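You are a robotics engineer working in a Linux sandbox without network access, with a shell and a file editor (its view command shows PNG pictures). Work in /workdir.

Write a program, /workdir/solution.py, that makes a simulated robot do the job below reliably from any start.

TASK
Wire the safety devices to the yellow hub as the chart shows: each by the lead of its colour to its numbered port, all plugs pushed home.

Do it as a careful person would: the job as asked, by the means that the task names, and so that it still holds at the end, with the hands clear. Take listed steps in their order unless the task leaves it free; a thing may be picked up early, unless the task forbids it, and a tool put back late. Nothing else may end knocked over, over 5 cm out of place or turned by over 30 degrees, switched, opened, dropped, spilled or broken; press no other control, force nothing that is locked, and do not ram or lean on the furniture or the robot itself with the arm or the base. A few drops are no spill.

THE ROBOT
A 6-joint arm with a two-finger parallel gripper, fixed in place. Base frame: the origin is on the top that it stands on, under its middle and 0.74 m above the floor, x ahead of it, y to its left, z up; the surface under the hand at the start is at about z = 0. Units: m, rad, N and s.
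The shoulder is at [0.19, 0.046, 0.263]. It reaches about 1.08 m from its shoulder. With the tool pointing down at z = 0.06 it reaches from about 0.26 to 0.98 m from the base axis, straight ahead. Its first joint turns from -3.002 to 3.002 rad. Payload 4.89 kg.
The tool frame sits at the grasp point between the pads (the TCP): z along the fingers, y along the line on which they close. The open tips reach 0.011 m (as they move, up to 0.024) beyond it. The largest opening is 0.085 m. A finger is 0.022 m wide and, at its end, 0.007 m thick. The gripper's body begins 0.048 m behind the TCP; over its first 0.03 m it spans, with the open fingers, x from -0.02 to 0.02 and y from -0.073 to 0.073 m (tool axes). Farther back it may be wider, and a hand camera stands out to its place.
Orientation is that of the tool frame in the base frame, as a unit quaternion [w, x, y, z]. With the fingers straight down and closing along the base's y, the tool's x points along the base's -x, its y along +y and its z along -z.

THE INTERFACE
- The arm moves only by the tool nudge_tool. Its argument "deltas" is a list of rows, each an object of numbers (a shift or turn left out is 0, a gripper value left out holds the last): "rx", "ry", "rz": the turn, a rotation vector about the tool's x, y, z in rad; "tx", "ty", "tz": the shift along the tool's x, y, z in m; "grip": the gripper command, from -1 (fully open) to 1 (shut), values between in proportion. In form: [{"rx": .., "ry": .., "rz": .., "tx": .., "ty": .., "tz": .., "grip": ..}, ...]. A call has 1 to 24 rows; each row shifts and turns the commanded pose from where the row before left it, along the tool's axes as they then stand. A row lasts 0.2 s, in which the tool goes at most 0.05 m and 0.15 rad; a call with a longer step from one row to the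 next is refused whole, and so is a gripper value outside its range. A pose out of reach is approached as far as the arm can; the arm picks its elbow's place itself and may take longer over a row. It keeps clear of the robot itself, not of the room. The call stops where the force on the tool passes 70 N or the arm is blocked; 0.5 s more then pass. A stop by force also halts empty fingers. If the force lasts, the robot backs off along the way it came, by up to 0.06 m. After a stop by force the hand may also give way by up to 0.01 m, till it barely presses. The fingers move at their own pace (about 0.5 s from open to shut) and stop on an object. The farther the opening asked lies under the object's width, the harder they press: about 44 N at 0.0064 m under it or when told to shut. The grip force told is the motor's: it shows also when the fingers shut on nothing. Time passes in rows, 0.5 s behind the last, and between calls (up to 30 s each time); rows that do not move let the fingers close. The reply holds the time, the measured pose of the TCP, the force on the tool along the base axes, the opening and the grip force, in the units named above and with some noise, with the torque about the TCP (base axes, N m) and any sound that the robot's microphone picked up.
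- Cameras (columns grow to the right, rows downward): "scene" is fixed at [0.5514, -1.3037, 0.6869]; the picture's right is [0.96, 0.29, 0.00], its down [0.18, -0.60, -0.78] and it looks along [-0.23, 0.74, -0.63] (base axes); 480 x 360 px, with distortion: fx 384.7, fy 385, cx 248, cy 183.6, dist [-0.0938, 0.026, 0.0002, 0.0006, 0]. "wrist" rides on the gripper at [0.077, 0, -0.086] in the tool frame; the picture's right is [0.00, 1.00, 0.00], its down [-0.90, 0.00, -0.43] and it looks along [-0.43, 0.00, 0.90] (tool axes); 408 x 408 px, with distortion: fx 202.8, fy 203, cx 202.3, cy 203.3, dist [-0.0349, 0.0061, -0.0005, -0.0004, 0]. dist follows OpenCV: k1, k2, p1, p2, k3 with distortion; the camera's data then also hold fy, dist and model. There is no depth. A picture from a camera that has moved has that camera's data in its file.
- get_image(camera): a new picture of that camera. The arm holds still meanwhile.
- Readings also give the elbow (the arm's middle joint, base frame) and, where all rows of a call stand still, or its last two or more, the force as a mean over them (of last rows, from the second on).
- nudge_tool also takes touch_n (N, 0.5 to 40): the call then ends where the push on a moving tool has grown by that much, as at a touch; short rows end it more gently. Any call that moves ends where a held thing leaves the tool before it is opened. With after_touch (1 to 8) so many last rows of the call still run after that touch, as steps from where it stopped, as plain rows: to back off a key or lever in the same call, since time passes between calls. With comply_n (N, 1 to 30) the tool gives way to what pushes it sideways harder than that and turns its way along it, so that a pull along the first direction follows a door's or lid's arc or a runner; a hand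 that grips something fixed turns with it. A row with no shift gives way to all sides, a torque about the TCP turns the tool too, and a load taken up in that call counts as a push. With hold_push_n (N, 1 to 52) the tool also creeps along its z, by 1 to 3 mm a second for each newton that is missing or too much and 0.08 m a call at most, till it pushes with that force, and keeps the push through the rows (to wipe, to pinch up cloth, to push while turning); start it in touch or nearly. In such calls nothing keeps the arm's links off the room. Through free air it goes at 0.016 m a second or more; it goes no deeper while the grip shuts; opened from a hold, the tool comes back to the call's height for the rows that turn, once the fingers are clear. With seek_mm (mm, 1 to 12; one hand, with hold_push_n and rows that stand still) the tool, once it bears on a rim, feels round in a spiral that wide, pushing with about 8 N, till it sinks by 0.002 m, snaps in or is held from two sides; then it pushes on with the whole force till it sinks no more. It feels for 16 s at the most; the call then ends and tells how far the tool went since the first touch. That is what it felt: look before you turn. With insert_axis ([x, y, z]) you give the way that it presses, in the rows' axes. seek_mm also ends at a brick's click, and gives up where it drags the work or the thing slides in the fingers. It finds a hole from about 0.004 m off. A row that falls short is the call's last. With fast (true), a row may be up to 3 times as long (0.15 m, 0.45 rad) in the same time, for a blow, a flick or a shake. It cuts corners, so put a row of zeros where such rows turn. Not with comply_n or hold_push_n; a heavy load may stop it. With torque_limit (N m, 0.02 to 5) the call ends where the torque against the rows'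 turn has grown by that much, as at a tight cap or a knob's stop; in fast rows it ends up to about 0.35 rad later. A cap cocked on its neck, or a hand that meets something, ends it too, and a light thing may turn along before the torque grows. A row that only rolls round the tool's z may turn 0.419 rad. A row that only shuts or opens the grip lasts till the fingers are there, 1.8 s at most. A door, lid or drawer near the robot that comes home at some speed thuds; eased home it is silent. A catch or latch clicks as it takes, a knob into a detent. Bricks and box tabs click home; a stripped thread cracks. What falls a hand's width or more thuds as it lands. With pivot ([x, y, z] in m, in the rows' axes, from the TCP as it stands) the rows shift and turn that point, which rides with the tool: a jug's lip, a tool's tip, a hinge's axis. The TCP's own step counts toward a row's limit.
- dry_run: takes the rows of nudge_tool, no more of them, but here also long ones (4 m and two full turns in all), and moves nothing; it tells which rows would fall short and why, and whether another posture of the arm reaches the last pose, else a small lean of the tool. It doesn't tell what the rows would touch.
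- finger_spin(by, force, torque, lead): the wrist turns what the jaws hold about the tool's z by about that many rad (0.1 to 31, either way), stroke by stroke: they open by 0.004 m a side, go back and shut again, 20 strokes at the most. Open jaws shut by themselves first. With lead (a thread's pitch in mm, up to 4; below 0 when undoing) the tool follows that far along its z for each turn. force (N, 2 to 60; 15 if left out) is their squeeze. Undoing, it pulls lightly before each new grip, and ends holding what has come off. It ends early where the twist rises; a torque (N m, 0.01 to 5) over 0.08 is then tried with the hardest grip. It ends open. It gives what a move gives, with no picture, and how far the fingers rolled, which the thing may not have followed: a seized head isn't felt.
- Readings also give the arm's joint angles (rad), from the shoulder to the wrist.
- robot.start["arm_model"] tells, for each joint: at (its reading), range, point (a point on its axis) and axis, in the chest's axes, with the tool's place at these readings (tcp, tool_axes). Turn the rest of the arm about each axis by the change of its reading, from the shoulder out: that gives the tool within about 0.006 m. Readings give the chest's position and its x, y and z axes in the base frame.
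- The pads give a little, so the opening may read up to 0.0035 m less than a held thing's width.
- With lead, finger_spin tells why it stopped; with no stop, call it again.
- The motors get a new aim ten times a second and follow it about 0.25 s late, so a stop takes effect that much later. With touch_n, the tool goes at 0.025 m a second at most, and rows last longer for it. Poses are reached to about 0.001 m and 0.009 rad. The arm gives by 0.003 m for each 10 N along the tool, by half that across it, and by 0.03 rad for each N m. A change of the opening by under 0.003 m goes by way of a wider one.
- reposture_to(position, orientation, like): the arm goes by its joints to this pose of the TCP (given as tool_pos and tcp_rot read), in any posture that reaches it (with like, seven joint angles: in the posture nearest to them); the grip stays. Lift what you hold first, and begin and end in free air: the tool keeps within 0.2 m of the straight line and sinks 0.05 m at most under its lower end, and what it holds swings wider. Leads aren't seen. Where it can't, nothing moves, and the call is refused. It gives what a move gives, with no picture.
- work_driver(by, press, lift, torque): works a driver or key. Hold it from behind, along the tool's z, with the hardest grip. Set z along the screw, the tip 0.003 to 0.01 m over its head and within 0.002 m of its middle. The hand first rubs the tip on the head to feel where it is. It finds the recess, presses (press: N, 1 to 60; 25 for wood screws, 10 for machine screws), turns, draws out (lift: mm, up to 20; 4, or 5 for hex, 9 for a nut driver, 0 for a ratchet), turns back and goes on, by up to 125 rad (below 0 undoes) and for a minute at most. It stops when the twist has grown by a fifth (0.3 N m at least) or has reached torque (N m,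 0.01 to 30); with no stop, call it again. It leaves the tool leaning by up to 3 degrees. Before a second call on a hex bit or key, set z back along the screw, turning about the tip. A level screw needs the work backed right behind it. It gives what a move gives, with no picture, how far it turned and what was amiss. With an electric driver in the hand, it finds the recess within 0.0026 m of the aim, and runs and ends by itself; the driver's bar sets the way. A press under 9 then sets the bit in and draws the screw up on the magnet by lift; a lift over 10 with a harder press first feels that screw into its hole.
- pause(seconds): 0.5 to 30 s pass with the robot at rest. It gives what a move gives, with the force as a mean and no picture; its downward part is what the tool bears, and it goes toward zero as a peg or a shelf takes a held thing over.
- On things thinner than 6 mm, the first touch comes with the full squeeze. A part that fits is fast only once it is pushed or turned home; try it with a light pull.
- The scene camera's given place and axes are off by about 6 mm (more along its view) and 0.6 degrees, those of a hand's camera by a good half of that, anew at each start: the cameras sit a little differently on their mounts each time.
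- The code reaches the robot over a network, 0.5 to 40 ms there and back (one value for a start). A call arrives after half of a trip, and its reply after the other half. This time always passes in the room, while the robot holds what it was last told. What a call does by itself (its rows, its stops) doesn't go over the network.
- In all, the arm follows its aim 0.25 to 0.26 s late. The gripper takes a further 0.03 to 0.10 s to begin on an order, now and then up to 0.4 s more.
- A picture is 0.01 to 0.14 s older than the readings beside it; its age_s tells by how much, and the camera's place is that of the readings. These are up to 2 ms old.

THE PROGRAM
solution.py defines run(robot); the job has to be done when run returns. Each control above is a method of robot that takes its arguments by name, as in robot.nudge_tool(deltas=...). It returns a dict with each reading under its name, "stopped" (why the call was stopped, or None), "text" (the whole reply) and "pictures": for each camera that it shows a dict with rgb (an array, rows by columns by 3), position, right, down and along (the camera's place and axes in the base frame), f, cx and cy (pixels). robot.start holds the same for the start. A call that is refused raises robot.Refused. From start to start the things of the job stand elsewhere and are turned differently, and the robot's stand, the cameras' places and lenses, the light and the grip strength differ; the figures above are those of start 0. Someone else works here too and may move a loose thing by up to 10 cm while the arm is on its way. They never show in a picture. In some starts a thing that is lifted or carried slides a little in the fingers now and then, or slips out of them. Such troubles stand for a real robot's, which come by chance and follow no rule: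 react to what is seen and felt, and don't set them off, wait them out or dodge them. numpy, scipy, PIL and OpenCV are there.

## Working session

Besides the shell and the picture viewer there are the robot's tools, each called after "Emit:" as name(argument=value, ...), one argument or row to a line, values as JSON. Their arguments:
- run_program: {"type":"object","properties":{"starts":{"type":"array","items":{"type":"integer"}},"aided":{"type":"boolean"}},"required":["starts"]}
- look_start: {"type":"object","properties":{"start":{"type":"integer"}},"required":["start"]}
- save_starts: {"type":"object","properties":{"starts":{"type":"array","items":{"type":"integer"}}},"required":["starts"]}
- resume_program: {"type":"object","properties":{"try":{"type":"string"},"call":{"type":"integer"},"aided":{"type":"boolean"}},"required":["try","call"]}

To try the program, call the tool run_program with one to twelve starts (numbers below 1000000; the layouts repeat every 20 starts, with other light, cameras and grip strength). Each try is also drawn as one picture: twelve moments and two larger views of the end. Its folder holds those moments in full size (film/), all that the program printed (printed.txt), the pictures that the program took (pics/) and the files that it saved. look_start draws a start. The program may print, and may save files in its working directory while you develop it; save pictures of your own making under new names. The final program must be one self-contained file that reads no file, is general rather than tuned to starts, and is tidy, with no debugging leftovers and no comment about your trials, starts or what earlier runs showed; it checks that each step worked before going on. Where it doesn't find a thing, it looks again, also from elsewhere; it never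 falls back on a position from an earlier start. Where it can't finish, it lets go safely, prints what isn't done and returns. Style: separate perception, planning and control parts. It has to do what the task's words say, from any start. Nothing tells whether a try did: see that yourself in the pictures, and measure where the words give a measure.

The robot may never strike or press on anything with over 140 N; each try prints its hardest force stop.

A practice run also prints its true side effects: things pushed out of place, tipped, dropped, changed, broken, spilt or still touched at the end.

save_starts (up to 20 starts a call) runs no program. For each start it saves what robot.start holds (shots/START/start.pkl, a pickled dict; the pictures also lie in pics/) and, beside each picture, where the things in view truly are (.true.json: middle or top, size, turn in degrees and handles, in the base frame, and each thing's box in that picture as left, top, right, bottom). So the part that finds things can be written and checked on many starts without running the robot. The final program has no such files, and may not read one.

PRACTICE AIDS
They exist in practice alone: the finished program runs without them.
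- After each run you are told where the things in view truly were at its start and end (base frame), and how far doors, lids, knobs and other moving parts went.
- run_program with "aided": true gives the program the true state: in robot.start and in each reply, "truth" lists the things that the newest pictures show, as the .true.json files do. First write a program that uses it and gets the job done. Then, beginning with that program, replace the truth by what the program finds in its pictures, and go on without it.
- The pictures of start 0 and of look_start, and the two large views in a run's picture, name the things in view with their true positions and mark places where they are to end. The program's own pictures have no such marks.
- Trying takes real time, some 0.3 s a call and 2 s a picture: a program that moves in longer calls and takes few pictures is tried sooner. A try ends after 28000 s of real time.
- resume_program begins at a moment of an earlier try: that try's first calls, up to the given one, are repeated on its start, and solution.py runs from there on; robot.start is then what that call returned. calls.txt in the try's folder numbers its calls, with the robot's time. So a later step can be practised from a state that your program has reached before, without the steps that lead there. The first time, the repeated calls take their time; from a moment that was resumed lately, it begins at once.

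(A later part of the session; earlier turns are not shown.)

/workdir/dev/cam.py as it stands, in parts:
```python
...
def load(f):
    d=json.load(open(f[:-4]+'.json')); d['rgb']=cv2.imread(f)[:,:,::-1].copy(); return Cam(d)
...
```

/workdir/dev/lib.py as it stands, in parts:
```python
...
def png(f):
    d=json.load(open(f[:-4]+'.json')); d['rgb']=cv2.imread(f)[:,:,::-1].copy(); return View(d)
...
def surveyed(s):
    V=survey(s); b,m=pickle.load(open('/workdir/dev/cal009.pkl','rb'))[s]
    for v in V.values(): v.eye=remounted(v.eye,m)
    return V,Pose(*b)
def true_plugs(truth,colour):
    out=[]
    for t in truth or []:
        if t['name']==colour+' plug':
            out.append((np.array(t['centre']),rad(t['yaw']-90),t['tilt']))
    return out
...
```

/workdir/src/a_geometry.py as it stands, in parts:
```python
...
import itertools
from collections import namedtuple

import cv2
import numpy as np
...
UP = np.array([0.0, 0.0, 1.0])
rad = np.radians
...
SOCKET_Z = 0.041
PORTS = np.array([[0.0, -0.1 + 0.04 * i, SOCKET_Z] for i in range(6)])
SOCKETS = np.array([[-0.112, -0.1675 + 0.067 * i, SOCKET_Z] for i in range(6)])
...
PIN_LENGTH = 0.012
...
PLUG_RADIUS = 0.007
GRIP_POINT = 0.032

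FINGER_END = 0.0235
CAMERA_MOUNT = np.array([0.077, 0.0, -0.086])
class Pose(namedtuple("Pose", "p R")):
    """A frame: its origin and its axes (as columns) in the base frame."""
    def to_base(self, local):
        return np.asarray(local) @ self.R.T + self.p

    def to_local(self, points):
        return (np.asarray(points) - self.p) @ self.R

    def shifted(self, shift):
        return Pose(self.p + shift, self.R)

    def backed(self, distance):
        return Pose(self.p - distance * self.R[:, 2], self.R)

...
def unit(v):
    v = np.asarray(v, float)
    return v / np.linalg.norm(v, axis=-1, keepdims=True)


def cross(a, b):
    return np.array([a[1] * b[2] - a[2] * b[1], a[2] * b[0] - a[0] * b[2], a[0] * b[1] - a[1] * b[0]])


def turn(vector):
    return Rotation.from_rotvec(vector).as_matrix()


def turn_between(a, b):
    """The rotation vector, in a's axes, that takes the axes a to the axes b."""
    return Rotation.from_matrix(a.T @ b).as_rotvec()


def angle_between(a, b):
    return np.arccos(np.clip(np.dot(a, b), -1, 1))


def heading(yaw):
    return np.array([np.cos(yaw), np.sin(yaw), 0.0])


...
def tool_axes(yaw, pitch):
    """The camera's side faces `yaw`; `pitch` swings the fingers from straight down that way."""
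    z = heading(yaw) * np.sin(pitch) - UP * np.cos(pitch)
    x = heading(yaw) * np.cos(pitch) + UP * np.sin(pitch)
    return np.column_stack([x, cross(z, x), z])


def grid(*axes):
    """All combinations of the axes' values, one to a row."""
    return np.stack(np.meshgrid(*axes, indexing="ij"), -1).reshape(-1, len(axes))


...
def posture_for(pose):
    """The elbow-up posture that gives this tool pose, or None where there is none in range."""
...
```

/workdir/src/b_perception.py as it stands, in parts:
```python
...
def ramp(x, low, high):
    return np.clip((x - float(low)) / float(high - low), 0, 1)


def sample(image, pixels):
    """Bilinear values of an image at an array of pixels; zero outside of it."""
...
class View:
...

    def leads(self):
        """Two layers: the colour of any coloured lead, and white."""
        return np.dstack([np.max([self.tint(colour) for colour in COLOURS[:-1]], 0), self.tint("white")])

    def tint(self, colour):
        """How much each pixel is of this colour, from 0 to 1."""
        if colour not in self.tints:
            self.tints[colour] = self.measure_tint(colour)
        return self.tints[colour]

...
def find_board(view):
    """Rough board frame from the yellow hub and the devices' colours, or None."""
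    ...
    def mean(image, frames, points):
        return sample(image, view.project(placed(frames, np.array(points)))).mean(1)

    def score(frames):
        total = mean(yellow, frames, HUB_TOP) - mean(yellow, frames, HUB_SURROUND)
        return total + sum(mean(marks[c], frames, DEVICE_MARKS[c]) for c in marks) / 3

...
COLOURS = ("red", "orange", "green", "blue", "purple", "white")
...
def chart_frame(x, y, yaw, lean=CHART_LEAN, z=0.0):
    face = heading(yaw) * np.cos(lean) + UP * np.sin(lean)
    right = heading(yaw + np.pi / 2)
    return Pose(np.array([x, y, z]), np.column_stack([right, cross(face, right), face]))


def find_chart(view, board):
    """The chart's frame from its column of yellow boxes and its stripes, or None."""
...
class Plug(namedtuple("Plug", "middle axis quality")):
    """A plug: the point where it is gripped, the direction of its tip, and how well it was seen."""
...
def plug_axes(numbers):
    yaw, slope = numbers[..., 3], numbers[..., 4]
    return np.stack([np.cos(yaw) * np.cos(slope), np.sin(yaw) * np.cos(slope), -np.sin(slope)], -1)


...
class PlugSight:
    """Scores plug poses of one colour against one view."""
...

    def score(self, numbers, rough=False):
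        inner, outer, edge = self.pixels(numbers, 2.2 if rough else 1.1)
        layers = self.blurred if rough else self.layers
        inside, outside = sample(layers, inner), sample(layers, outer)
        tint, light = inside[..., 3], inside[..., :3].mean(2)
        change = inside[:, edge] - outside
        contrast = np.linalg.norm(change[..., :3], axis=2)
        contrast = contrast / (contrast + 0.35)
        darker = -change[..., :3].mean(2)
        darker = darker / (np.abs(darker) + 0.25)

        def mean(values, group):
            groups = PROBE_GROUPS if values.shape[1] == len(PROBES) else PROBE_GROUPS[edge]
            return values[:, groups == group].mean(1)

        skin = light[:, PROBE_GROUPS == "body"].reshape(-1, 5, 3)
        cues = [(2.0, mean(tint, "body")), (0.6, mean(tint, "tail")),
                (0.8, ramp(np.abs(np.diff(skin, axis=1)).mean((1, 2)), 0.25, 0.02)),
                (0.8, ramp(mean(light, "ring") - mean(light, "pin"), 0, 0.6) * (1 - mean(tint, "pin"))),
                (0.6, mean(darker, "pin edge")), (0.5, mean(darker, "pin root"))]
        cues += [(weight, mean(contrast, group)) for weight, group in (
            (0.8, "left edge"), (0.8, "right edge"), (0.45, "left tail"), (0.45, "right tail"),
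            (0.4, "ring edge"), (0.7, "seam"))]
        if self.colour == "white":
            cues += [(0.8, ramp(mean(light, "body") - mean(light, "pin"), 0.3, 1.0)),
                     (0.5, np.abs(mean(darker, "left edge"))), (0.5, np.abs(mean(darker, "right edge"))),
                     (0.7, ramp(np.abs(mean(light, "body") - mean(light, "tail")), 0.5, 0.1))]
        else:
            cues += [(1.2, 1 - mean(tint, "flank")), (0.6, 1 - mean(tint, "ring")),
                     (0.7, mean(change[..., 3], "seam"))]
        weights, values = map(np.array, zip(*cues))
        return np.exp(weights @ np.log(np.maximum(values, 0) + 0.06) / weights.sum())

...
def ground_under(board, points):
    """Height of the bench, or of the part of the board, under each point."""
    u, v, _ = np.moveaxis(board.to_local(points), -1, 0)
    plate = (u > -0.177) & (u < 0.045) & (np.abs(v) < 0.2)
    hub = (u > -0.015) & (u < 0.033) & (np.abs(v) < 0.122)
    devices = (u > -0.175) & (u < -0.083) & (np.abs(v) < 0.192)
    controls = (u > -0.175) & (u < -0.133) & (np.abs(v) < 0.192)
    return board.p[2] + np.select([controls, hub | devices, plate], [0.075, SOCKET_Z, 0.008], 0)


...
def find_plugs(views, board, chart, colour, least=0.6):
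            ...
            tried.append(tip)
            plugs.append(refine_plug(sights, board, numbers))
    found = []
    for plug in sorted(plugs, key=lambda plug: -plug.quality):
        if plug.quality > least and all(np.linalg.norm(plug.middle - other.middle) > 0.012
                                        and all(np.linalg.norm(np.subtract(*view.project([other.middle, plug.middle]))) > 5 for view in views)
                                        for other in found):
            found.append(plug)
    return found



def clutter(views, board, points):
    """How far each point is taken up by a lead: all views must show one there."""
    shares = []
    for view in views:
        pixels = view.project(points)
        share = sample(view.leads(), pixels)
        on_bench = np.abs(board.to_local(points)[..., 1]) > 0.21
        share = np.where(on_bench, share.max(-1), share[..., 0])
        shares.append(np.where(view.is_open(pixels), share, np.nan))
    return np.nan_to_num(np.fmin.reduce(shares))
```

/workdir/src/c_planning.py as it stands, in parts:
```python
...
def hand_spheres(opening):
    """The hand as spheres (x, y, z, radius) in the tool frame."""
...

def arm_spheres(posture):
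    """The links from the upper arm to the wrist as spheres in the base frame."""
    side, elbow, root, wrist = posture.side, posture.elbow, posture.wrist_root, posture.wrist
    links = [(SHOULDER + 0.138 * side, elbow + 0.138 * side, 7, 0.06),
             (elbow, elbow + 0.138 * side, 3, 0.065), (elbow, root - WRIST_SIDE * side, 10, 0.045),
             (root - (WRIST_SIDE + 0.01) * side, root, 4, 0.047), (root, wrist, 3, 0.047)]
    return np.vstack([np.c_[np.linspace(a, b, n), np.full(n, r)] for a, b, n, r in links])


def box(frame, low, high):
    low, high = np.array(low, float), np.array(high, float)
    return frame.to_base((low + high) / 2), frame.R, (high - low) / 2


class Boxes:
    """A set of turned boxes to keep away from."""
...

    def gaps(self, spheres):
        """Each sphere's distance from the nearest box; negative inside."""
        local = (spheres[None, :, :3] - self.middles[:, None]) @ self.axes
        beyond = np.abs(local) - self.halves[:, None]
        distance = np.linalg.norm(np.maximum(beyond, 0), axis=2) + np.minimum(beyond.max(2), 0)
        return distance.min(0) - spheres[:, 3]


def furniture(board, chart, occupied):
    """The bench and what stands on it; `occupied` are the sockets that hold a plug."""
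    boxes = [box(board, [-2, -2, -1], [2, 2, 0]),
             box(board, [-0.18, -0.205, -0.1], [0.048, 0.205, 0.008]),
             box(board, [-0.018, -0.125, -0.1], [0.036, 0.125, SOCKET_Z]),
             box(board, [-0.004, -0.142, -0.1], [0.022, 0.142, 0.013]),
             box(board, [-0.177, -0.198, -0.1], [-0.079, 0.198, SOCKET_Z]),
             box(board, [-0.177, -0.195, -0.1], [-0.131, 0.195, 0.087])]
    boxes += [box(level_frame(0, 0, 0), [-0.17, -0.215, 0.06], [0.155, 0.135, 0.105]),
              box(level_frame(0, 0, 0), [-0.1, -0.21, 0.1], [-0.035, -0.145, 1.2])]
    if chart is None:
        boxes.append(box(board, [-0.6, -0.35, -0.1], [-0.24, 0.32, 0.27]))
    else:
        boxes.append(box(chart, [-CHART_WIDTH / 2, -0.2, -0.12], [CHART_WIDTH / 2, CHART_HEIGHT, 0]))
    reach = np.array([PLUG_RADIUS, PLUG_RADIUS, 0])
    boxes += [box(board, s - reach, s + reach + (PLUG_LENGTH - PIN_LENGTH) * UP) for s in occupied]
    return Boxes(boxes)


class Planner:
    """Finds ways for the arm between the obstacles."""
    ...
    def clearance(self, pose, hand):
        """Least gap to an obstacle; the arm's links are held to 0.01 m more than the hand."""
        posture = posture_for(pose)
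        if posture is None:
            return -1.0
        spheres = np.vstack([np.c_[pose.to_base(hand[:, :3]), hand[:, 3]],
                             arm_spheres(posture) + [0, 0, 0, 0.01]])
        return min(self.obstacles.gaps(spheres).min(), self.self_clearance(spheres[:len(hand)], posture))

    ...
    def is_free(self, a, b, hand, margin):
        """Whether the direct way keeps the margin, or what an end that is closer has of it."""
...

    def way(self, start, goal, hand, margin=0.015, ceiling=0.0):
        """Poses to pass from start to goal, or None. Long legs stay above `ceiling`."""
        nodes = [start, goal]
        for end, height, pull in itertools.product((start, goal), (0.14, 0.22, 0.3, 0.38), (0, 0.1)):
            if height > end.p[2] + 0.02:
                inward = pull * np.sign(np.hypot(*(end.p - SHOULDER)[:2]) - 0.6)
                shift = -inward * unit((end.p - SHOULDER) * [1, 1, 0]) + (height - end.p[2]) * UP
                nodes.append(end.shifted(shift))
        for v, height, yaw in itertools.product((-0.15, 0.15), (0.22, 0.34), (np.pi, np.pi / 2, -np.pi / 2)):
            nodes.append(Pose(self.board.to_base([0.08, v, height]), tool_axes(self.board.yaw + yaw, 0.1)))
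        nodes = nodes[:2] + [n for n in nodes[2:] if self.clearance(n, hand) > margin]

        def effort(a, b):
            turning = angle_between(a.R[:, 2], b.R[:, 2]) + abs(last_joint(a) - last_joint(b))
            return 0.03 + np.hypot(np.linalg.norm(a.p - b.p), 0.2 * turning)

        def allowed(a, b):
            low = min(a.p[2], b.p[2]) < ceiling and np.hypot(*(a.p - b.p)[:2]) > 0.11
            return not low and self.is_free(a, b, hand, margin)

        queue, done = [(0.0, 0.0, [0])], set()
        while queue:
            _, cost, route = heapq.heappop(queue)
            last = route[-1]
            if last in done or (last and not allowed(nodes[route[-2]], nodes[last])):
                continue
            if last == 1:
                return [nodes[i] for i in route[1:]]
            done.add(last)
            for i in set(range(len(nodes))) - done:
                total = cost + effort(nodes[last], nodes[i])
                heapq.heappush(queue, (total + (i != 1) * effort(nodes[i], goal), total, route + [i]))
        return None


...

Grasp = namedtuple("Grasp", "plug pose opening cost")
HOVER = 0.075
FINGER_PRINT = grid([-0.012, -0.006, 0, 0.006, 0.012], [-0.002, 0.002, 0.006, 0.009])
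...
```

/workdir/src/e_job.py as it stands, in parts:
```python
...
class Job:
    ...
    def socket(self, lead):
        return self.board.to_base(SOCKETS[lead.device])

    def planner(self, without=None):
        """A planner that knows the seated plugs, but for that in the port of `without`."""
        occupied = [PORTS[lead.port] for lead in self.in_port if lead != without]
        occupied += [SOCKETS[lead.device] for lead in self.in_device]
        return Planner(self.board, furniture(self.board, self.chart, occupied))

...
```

View /workdir/tmp/a.png

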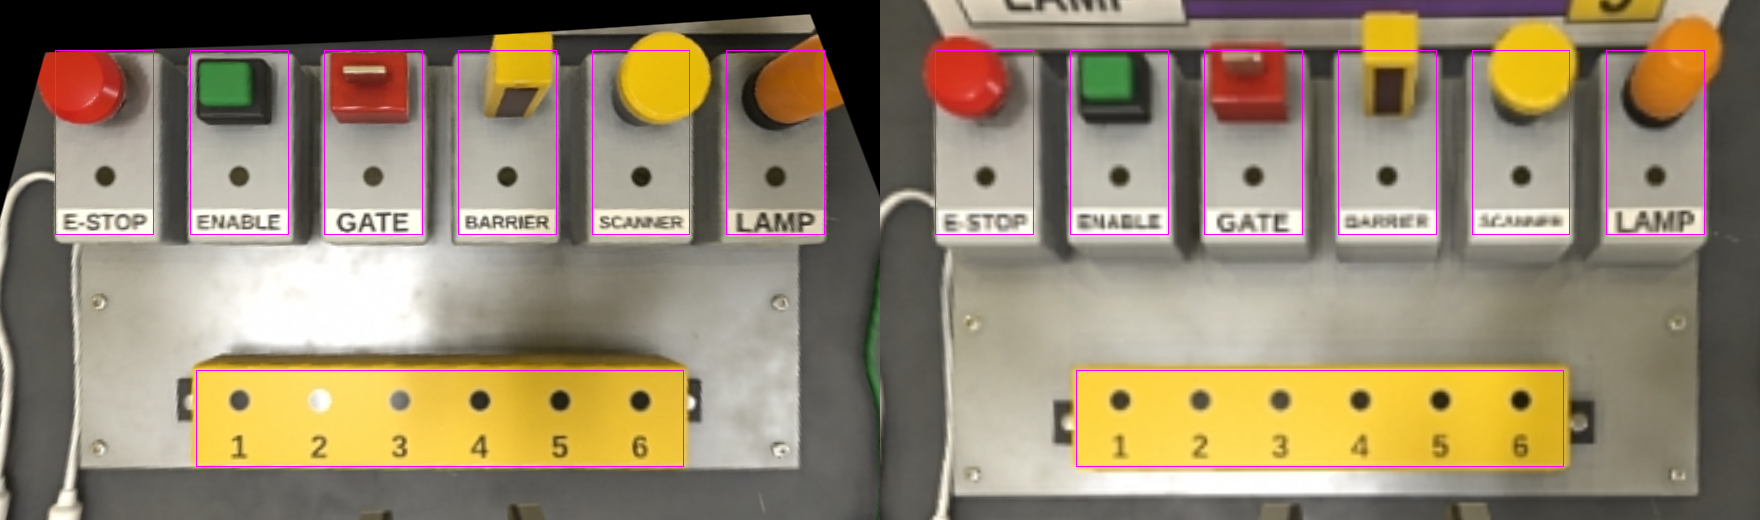

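```bash
cd /workdir && cp -r src tmp/src_v1 && python3 - <<'EOF'
import re
p='src/c_planning.py'; s=open(p).read()
s=s.replace('''             box(board, [-0.018, -0.125, -0.1], [0.036, 0.125, SOCKET_Z]),''','''             box(board, [-0.0175, -0.1245, -0.1], [0.0355, 0.1245, SOCKET_Z]),''')
s=s.replace('''[-0.177, -0.198, -0.1], [-0.079, 0.198, SOCKET_Z]''','''[-0.177, -0.1935, -0.1], [-0.0805, 0.1935, SOCKET_Z]''')
s=s.replace('''    def gaps(self, spheres):
        """Each sphere's distance from the nearest box; negative inside."""
        local = (spheres[None, :, :3] - self.middles[:, None]) @ self.axes
        beyond = np.abs(local) - self.halves[:, None]
        distance = np.linalg.norm(np.maximum(beyond, 0), axis=2) + np.minimum(beyond.max(2), 0)
        return distance.min(0) - spheres[:, 3]
''','''    def distances(self, points):
        """The points' distances from each box; negative inside."""
        beyond = np.abs((points[None] - self.middles[:, None]) @ self.axes) - self.halves[:, None]
        return np.linalg.norm(np.maximum(beyond, 0), axis=2) + np.minimum(beyond.max(2), 0)

    def gaps(self, spheres):
        """Each sphere's distance from the nearest box."""
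        return self.distances(spheres[:, :3]).min(0) - spheres[:, 3]

    def near(self, spheres, reach):
        """Those of the boxes that come within reach of the spheres, and at least the nearest."""
        gaps = (self.distances(spheres[:, :3]) - spheres[:, 3]).min(1)
        keep = gaps <= max(reach, gaps.min())
        return Boxes(zip(self.middles[keep], self.axes[keep], self.halves[keep]))
''')
s=s.replace('''def arm_spheres(posture):''','''def plug_spheres(plug):
    return np.array([[*(plug.tip - back * plug.axis), radius]
                     for back, radius in ((0.003, 0.0045), (0.017, 0.007), (0.04, 0.007))])


def moved(spheres, pose):
    return np.c_[pose.to_base(spheres[:, :3]), spheres[:, 3]]


def arm_spheres(posture):''')
s=s.replace('''        spheres = np.vstack([np.c_[pose.to_base(hand[:, :3]), hand[:, 3]],
                             arm_spheres(posture) + [0, 0, 0, 0.01]])''','''        spheres = np.vstack([moved(hand, pose), arm_spheres(posture) + [0, 0, 0, 0.01]])''')
a=s.index('    def way(self'); b=s.index('        nodes = [start, goal]')
s=s[:a]+'''    def among_loops(self, a, b):
        """How far the direct way goes sideways where the loops of plugged-in leads stand."""
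        u, v, z = self.board.to_local(np.linspace(a.p, b.p, 12)).T
        return np.mean((u < 0.06) & (np.abs(v) < 0.22) & (z < 0.2)) * np.hypot(*(a.p - b.p)[:2])

    def way(self, start, goal, hand, anchor=None, margin=0.015):
        """Poses to pass from start to goal, or None. `anchor` is a socket that the held lead is in."""
'''+s[b:]
s=s.replace('''        nodes = nodes[:2] + [n for n in nodes[2:] if self.clearance(n, hand) > margin]
''','''        nodes = nodes[:2] + [n for n in nodes[2:] if self.clearance(n, hand) > margin
                             and (anchor is None or np.linalg.norm(n.p - anchor) < LEAD_REACH)]
''')
s=s.replace('''            return 0.03 + np.hypot(np.linalg.norm(a.p - b.p), 0.2 * turning)

        def allowed(a, b):
            low = min(a.p[2], b.p[2]) < ceiling and np.hypot(*(a.p - b.p)[:2]) > 0.11
            return not low and self.is_free(a, b, hand, margin)
''','''            return 0.03 + np.hypot(np.linalg.norm(a.p - b.p), 0.2 * turning)
''')
s=s.replace('''            if last in done or (last and not allowed(nodes[route[-2]], nodes[last])):''','''            if last in done or (last and not self.is_free(nodes[route[-2]], nodes[last], hand, margin)):''')
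s=s.replace('''                total = cost + effort(nodes[last], nodes[i])
''','''                total = cost + effort(nodes[last], nodes[i]) + 2 * self.among_loops(nodes[last], nodes[i])
''')
a=s.index('\nGrasp = namedtuple')
s=s[:a]+'''# ---- Grasps --------------------------------------------------------------------------

Grasp = namedtuple("Grasp", "plug pose opening margin cost")
HOVER = 0.075
PAD_HALF = 0.011
TIP_SPHERES = hand_spheres(0)[:, 2] > FINGER_END - 0.015
# Openings, each with an offset of the plug from the middle between the fingers.
FINGER_GAPS = [(opening, side * offset) for opening, offsets in
               ((0.029, (0, 0.0035)), (0.023, (0, 0.0035)), (0.019, (0, 0.002)))
               for offset in offsets for side in ((-1, 1) if offset else (1,))]


def grasp_axes(axis, slant, roll):
    """Tool axes with the camera on the cable's side; `slant` is the fingers' angle to the plug."""
    below = turn(roll * axis) @ unit(axis * axis[2] - UP + [1e-6, 0, 0])
    z, x = axis * np.cos(slant) + below * np.sin(slant), below * np.cos(slant) - axis * np.sin(slant)
    return np.column_stack([x, cross(z, x), z])


class GraspSearch:
    """Searches the ways to grip a loose plug. Grasps for the port can go on to the hub; the others,
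    which may also be on the cable behind the plug, only serve to shift it."""

    def __init__(self, planner, views, failures, for_port):
        self.planner, self.views, self.failures, self.for_port = planner, views, failures, for_port

    def orientations(self, plug):
        """Tool axes with their costs, cheapest first."""
        slants = (85, 75, 65, 55, 45, 30, 15) + (() if self.for_port else (95, 105, 115, 125, 135))
        rolls = [side * roll for roll in (7, 14, 20, 28, 40, 60, 90, 120, 150) for side in (-1, 1)] + [0, 180]
        options = []
        for slant, roll, flip in itertools.product(slants, rolls, (1,) if self.for_port else (1, -1)):
            axes = grasp_axes(plug.axis, rad(slant), rad(roll)) * [flip, flip, 1]
            tilt = angle_between(axes[:, 2], -UP)
            if tilt < rad(65):
                options.append((abs(slant - 85) / 120 + 0.5 * tilt + 0.8 * abs(axes[2, 1]) + 0.2 * (flip < 0), axes))
        return sorted(options, key=lambda option: option[0])

    def placements(self, plug, axes):
        """All ways to put the fingers around the plug with these tool axes, cheapest first."""
        along = plug.axis @ axes
        stations = (0.032, 0.027, 0.037, 0.042) if self.for_port else (0.032, 0.02, 0.042, 0.07)
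        station, shift, overlap, which = grid(
            stations, (0, 0.004, 0.007), (0.011, 0.008, 0.006, 0.005, 0.004, 0.003, 0.002),
            range(len(FINGER_GAPS))).T
        which = which.astype(int)
        opening, offset = np.array(FINGER_GAPS)[which].T
        contact = np.column_stack([-np.sign(along[0] * along[2]) * shift, offset, FINGER_END - overlap])
        places = plug.tip - station[:, None] * plug.axis - contact @ axes.T
        margin = np.minimum(overlap, PAD_HALF - shift)
        past_contact = PAD_HALF * abs(along[0]) - contact[:, 0] * along[0] + overlap * along[2]
        hands = np.array([moved(hand_spheres(gap[0]), Pose(np.zeros(3), axes)) for gap in FINGER_GAPS])
        spheres = hands[which] + np.c_[places, np.zeros(len(places))][:, None]
        obstacles = self.planner.obstacles.near(spheres[0], 0.06)
        gaps = obstacles.gaps(spheres.reshape(-1, 4)).reshape(len(places), -1)
        tip_gap, body_gap = gaps[:, TIP_SPHERES].min(1), gaps[:, ~TIP_SPHERES].min(1)
        play = opening / 2 - np.abs(offset) - PLUG_RADIUS
        cost = (ramp(margin, 0.0045, 0.001) * 1.5 + ramp(margin, 0.008, 0) * 0.3 + 25 * shift
                + ramp(tip_gap, 0.002, 0) * 0.8 + ramp(tip_gap, 0.005, 0) * 0.2
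                + ramp(body_gap, 0.008, 0) * 0.6 + ramp(play, 0.0075, 0) ** 2 * 0.9
                + 25 * np.abs(station - GRIP_POINT))
        for failed in self.failures:
            apart = np.linalg.norm(places - failed.p, axis=1) / 0.01
            cost += 1.5 * np.exp(-apart ** 2 - np.sum(turn_between(failed.R, axes) ** 2) / 0.3 ** 2)
        fits = (tip_gap > 0.0002) & (body_gap > 0.001)
        if self.for_port:
            fits &= (margin > 0.0025) & (station - past_contact > PIN_LENGTH + 0.0025)
        chosen = np.flatnonzero(fits)
        cost = cost[chosen] + 6 * self.crowding(places[chosen], axes, opening[chosen], offset[chosen])
        return [Grasp(plug, Pose(places[i], axes), opening[i], margin[i], c)
                for c, i in sorted(zip(cost, chosen))[:3]]

    def crowding(self, places, axes, opening, offset):
        """The share of the room needed by the fingers that is taken up by leads."""
        if not len(places):
            return np.zeros(0)
        x, side, outward, back = grid(np.linspace(-0.012, 0.012, 5), (-1, 1), (0, 0.5, 1), (0.002, 0.014)).T
        inner = offset[:, None] + side * (PLUG_RADIUS + 0.0035)
        y = inner + outward * (side * (opening[:, None] / 2 + 0.008) - inner)
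        local = np.stack(np.broadcast_arrays(x, y, FINGER_END - back), -1)
        return clutter(self.views, self.planner.board, places[:, None] + local @ axes.T).mean(1)

    def best(self, plug):
        """The cheapest grasp of the plug, or None."""
        best, hand = None, hand_spheres(0.019)
        for cost, axes in self.orientations(plug):
            if best is not None and cost + 0.2 > best.cost:
                break
            rough = Pose(plug.middle - 0.02 * axes[:, 2], axes)
            if self.planner.clearance(rough, hand[~TIP_SPHERES]) < -0.025:
                continue
            for grasp in self.placements(plug, axes):
                fingers = hand_spheres(grasp.opening)
                if all(self.planner.clearance(grasp.pose.backed(back), fingers) > 0 for back in (0, 0.02, 0.045, HOVER)):
                    stretched = ramp(posture_for(grasp.pose).joints[2], 0.55, 0.25)
                    total = cost + grasp.cost + 0.4 * stretched + 5 * max(0, 0.85 - plug.quality)
                    if best is None or total < best.cost:
                        best = grasp._replace(cost=total)
                    break
        return best


def in_hand(plug, pose):
    """The plug in the tool frame once the fingers have closed on it and centred it."""
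    middle, axis = pose.to_local(plug.middle), plug.axis @ pose.R
    return Plug(middle * [1, 0, 1], unit(axis * [1, 0, 1]), plug.quality)


def upright_over(socket, held, yaw):
    """The tool pose that stands the held plug upright with its tip on the socket."""
    axes = tool_axes(yaw, np.arctan2(-held.axis[0], held.axis[2]))
    return Pose(socket - axes @ held.tip, axes)


def seated_plug(socket):
    return Plug(socket + (GRIP_POINT - PIN_LENGTH) * UP, -UP, 1.0)


def around_seated(socket, yaw, pitch):
    """The tool pose with the fingers around the body of a seated plug."""
    axes = tool_axes(yaw, pitch)
    depth = np.interp(pitch, rad([10, 75]), [0.012, 0.017])
    return Pose(seated_plug(socket).middle - depth * axes[:, 2], axes)


def laid_down(spot, yaw, slope, held, hand):
    """The tool pose that brings the held plug just over the bench, its tip towards `yaw`."""
    side = -np.sign(held.axis[0])
    pitch = np.arctan2(side * held.axis[2], abs(held.axis[0])) * -1 + side * -slope
    axes = tool_axes(yaw + np.pi * (side > 0), -pitch)
    pose = Pose(spot - axes @ held.middle, axes)
    spheres = moved(np.vstack([hand, plug_spheres(held)]), pose)
    return pose.shifted((spot[2] + 0.003 - np.min(spheres[:, 2] - spheres[:, 3])) * UP)
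'''
open(p,'w').write(s)
p='src/a_geometry.py'; s=open(p).read()
s=s.replace('GRIP_POINT = 0.032\n','GRIP_POINT = 0.032\nLEAD_REACH = 0.36\n')
open(p,'w').write(s)
EOF
python3 - <<'EOF'
import sys; sys.path.insert(0,'/workdir/dev')
from lib import *
for slant in (60,85,120):
  for flip in (1,-1):
    ax=heading(0.3); axes=grasp_axes(ax,rad(slant),0)*[flip,flip,1]
    h=in_hand(Plug(np.zeros(3),ax,1),Pose(-0.02*axes[:,2],axes))
    for slope in (0,0.4):
        p=laid_down(np.array([0.3,0,0]),1.0,slope,h,hand_spheres(0.014)); a=p.R@h.axis
        print(slant,flip,slope,np.arctan2(a[1],a[0]).round(2),-np.arcsin(a[2]).round(2),p.to_base(h.middle))
EOF
```

```text
60 1 0 1.0 1.05 [0.3    0.     0.0326]
60 1 0.4 1.0 1.45 [0.3    0.     0.0363]
60 -1 0 1.0 1.05 [0.3    0.     0.0326]
60 -1 0.4 1.0 1.45 [0.3    0.     0.0363]
85 1 0 1.0 0.17 [0.3    0.     0.0126]
85 1 0.4 1.0 0.57 [0.3    0.     0.0233]
85 -1 0 1.0 0.17 [0.3    0.     0.0126]
85 -1 0.4 1.0 0.57 [0.3    0.     0.0233]
120 1 0 1.0 -1.05 [0.3    0.     0.0169]
120 1 0.4 1.0 -0.65 [0.3    0.     0.0148]
120 -1 0 1.0 -1.05 [0.3    0.     0.0169]
120 -1 0.4 1.0 -0.65 [0.3    0.     0.0148]
```

```bash
cd /workdir && python3 - <<'EOF'
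p='src/c_planning.py'; s=open(p).read()
a=s.index('    side = -np.sign(held.axis[0])'); b=s.index('    pose = Pose(spot - axes @ held.middle')
s=s[:a]+'''    side = np.sign(held.axis[0])
    axes = tool_axes(yaw + np.pi * (side < 0), side * (np.arcsin(held.axis[2]) - slope))
'''+s[b:]
open(p,'w').write(s)
p='src/b_perception.py'; s=open(p).read()
s=s.replace('''    def leads(self):
        """Two layers: the colour of any coloured lead, and white."""
        return np.dstack([np.max([self.tint(colour) for colour in COLOURS[:-1]], 0), self.tint("white")])
''','''    @cached_property
    def leads(self):
        """Two layers: the colour of any coloured lead, and white."""
        return np.dstack([np.max([self.tint(colour) for colour in COLOURS[:-1]], 0), self.tint("white")])
''')
s=s.replace('sample(view.leads(), pixels)','sample(view.leads, pixels)')
s=s.replace('''    def score(self, numbers, rough=False):
        inner''','''    def score(self, numbers, rough=False, with_pin=True):
        inner''')
s=s.replace('''                (0.8, ramp(np.abs(np.diff(skin, axis=1)).mean((1, 2)), 0.25, 0.02)),
                (0.8, ramp(mean(light, "ring") - mean(light, "pin"), 0, 0.6) * (1 - mean(tint, "pin"))),
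                (0.6, mean(darker, "pin edge")), (0.5, mean(darker, "pin root"))]
''','''                (0.8, ramp(np.abs(np.diff(skin, axis=1)).mean((1, 2)), 0.25, 0.02))]
        if with_pin:
            cues += [(0.8, ramp(mean(light, "ring") - mean(light, "pin"), 0, 0.6) * (1 - mean(tint, "pin"))),
                     (0.6, mean(darker, "pin edge")), (0.5, mean(darker, "pin root"))]
''')
s=s.replace('''[(0.8, ramp(mean(light, "body") - mean(light, "pin"), 0.3, 1.0)),''','''[(0.8 * with_pin, ramp(mean(light, "body") - mean(light, "pin"), 0.3, 1.0)),''')
s=s.replace('''    return found



def clutter''','''    return found


def fit_seated(views, socket, colour):
    """How well the views show a plug upright in the socket, and how far it stands above home."""
    heights = np.arange(-0.002, 0.0125, 0.0005)
    offsets = grid(heights, (-0.001, 0, 0.001), (-0.001, 0, 0.001))[:, ::-1]
    numbers = np.c_[socket + (GRIP_POINT - PIN_LENGTH) * UP + offsets, np.tile([0, np.pi / 2], (len(offsets), 1))]
    scores = np.array([PlugSight(view, colour).score(numbers, with_pin=False).reshape(len(heights), -1).max(1)
                       for view in views])
    clearest = scores[np.argsort(-scores.max(1))[:2]].mean(0)
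    return clearest.max(), heights[np.argmax(clearest)]


def clutter''')
s=s.replace("hub = (u > -0.015) & (u < 0.033) & (np.abs(v) < 0.122)","hub = (u > -0.015) & (u < 0.033) & (np.abs(v) < 0.122)")
open(p,'w').write(s)
p='src/a_geometry.py'; s=open(p).read()
s=s.replace('from collections import namedtuple\n','from collections import namedtuple\nfrom functools import cached_property\n')
open(p,'w').write(s)
EOF
cat > tmp/t2.py <<'EOF'
import sys; sys.path.insert(0,'/workdir/dev')
from lib import *
import re
# boards from the true layouts (tail of earlier offline test)
print(open('/workdir/dev/t_plugs.py').read()[:300])
print(json.load(open(glob.glob('/workdir/shots/12/pics/*scene.true.json')[0])))
EOF
python3 tmp/t2.py | cut -c1-900; ls tmp | head -50
```

```text
exec(open('/workdir/dev/lib.py').read())
E=[]
for s in range(0,12,int(sys.argv[1])):
    V,b=surveyed(s); line=''; t=time.time()
    for c in COLOURS:
        vs=[V[k] for k in (('far','over','far2') if c in('red','blue','white') else ('near2','over','near'))]
        T={tuple(x[0]):x for v in vs fo
{'time_s': 0.0, 'things': [{'name': 'red lead', 'centre': [0.222, -0.97, 0.003], 'corners': [[0.148, -0.99, 0.002], [0.315, -0.984, 0.007], [0.311, -0.942, 0.007], [0.144, -0.962, 0.002]], 'top_z': 0.007, 'box': [87, 260, 156, 303]}, {'name': 'red plug', 'centre': [0.341, -0.982, 0.007], 'size': [0.014, 0.014, 0.053], 'yaw': 95.0, 'tilt': 90, 'foot_top_z': [0.0, 0.014], 'box': [142, 300, 165, 315]}, {'name': 'red plug', 'centre': [0.338, -0.94, 0.007], 'size': [0.014, 0.014, 0.053], 'yaw': 95.0, 'tilt': 90, 'foot_top_z': [0.0, 0.014], 'box': [155, 286, 177, 299]}, {'name': 'green lead', 'centre': [0.275, -0.245, 0.003], 'corners': [[0.355, -0.294, 0.007], [0.368, -0.254, 0.007], [0.205, -0.203, 0.002], [0.194, -0.23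, 0.002]], 'top_z': 0.007, 'box': [269, 119, 312, 144]}, {'name': 'green plug', 'centre': [0.38, -0.302, 0.007], 'size': [0.014, 0.014, 0.053], 'yaw': 71.0, 'tilt': 90, 'foot_
a.png
b.png
m0.png
m1.png
m2.png
src_v1
t.py
t1.py
t2.py
```

```bash
cd /workdir && cat > dev/t_grasp.py <<'EOF'
exec(open('/workdir/dev/lib.py').read())
def layout(s):
    if s<12:
        V,b=surveyed(s); c=find_chart(V['chart'],b)
    else:
        b=find_board(png(glob.glob(f'/workdir/shots/{s}/pics/*scene.png')[0])); c=chart_frame(*b.to_base([-0.25,0,0])[:2],b.yaw)
    T={}
    for f in glob.glob(f'/workdir/shots/{s}/pics/*.true.json'):
        for t in json.load(open(f))['things']: T[(t['name'],tuple(t['centre']))]=t
    return b,c,list(T.values())
if not os.path.exists('/workdir/dev/layouts.pkl'):
    pickle.dump([(tuple(b),tuple(c),T) for b,c,T in map(layout,range(20))],open('/workdir/dev/layouts.pkl','wb'))
L=[(Pose(*b),Pose(*c),T) for b,c,T in pickle.load(open('/workdir/dev/layouts.pkl','rb'))]
clutter=lambda views,board,points: np.zeros(points.shape[:-1])
def desc(g):
    if g is None: return 'NONE'
    a=g.plug.axis@g.pose.R
    return '%.1f(s%.0f%s r%.0f m%.1f w%.0f)'%(g.cost,np.degrees(np.arccos(a[2])),'f' if a[0]>0 else '',np.degrees(np.arcsin(g.pose.R[2,1])),g.margin*1000,g.opening*1000)
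def best(pl,plug):
    g=GraspSearch(pl,[],[],True).best(plug)
    return desc(g) if g else 'R'+desc(GraspSearch(pl,[],[],False).best(plug))
if __name__=='__main__':
  for s in range(20):
    b,c,T=L[s]; pl=Planner(b,furniture(b,c,[])); line=''; t=time.time()
    for col in COLOURS:
        r=[best(pl,Plug(p-0.0045*heading(y),heading(y),0.9)) for p,y,_ in true_plugs(T,col)]
        if any(not x.startswith('0.') for x in r): line+=' %s %s'%(col,' '.join(r))
    ok=all(pl.clearance(around_seated(b.to_base(p),b.yaw+np.pi,rad(a)),hand_spheres(0.024))>0 for p in PORTS for a in (10,45,85))
    dv=min(pl.clearance(around_seated(b.to_base(p),b.yaw+np.pi,rad(10)),hand_spheres(0.024)[~TIP_SPHERES]) for p in SOCKETS)
    print(s,'%.0fs'%(time.time()-t),ok,'%.3f'%dv,line,flush=True)
  b,c,T=L[0]; pl=Planner(b,furniture(b,c,[SOCKETS[1]]))
  for u,v,z,y,sl in [(-.029,.121,.017,59,7),(-.062,.08,.028,43,27),(-.066,-.166,.03,-58,34),(-.065,-.185,.023,-66,24),(-.142,.214,.007,7,0),(-.028,-.104,.041,-58,72),(-.018,.364,.007,11,0),(-.072,0,.015,90,0),(-.025,0,.015,90,0),(-.19,0,.007,90,0)]:
    n=np.r_[b.to_base([u,v,z]),b.yaw+rad(y),rad(sl)]; print((u,v,z,y,sl),best(pl,Plug(n[:3],plug_axes(n),0.9)))
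EOF
python3 dev/t_grasp.py
```

```text
0 1s True 0.010  red 3.1(s85 r-14 m3.0 w23) 1.5(s85 r-7 m4.0 w29)
1 1s True 0.010  red 1.8(s85 r-7 m4.0 w29) 0.6(s85 r0 m5.0 w29) orange 1.5(s85 r7 m4.0 w29) R0.6(s95 r-0 m4.0 w29) blue 1.7(s85 r-7 m4.0 w29) 0.5(s85 r-0 m5.0 w29)
2 1s True 0.010  red 2.9(s85 r-14 m3.0 w23) 1.4(s85 r-7 m4.0 w29) orange R0.9(s105 r0 m4.0 w29) R0.9(s105 r0 m4.0 w29)
3 1s True 0.010  orange 1.4(s85 r-7 m4.0 w29) 0.4(s85 r-0 m5.0 w29)
4 1s True 0.010  red 1.2(s75 r0 m4.0 w29) 0.6(s85 r0 m5.0 w29) green 0.3(s85 r-0 m5.0 w29) 1.3(s85 r7 m4.0 w29)
5 0s True 0.010 
6 2s True 0.010  red 1.5(s45 r-0 m4.0 w29) 1.2(s65 r-0 m4.0 w29) orange R1.3(s125 r-0 m4.0 w29) R1.8(s135 r-0 m4.0 w29)
7 1s True 0.010  red 3.2(s85 r-14 m3.0 w23) 1.5(s85 r-7 m4.0 w29)
8 3s True 0.010  red 1.2(s65 r0 m4.0 w29) 0.7(s85 r0 m5.0 w29) orange 3.0(s85 r14 m3.0 w23) R0.9(s105 r-0 m4.0 w29) white 0.5(s85 r-0 m5.0 w29) 1.5(s85 r-0 m4.0 w23)
9 2s True 0.010  red 3.1(s85 r-14 m3.0 w23) 1.5(s85 r-7 m4.0 w29) orange 1.5(s85 r-7 m4.0 w29) 0.4(s85 r-0 m5.0 w29) green 1.1(s85 r-0 m4.0 w29) 3.4(s85 r14 m3.0 w23)
10 1s True 0.010  red RNONE 3.3(s85 r-14 m3.0 w23)
11 1s True 0.010 
12 1s True 0.010  red RNONE 3.4(s85 r-14 m3.0 w23)
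13 1s True 0.010  red 3.0(s55 r-7 m3.0 w23) 1.3(s55 r-0 m4.0 w29) green 0.4(s85 r-0 m5.0 w29) 3.0(s85 r14 m3.0 w23)
14 8s True 0.010  red 2.0(s45 r-0 m4.0 w29) 1.2(s65 r-0 m4.0 w29) orange R1.1(s115 r-0 m4.0 w29) R1.1(s115 r-0 m4.0 w29) green RNONE R0.9(s105 r-0 m4.0 w29)
15 1s True 0.010 
16 1s True 0.010  red RNONE 3.1(s55 r-7 m3.0 w23)
17 1s True 0.010  red 3.0(s85 r-14 m3.0 w23) 0.7(s85 r-0 m5.0 w29) orange 1.5(s85 r7 m4.0 w29) 3.0(s85 r14 m3.0 w23)
18 4s True 0.010  red RNONE 3.2(s85 r-14 m3.0 w23) orange R1.1(s115 r-0 m4.0 w29) R1.1(s115 r-0 m4.0 w29) green 0.9(s85 r-0 m5.0 w29) R1.0(s105 r-0 m4.0 w29)
19 1s True 0.010  red 2.6(s65 r-7 m3.0 w29) 1.2(s65 r0 m4.0 w29)
(-0.029, 0.121, 0.017, 59, 7) R1.1(s85 r-0 m6.0 w29)
(-0.062, 0.08, 0.028, 43, 27) 1.0(s75 r6 m5.0 w19)
(-0.066, -0.166, 0.03, -58, 34) 1.6(s65 r-32 m5.0 w29)
(-0.065, -0.185, 0.023, -66, 24) 2.5(s55 r-25 m4.0 w19)
(-0.142, 0.214, 0.007, 7, 0) RNONE
(-0.028, -0.104, 0.041, -58, 72) 1.0(s15 r0 m5.0 w29)
(-0.018, 0.364, 0.007, 11, 0) 3.1(s85 r14 m3.0 w19)
(-0.072, 0, 0.015, 90, 0) RNONE
(-0.025, 0, 0.015, 90, 0) RNONE
(-0.19, 0, 0.007, 90, 0) RNONE
```

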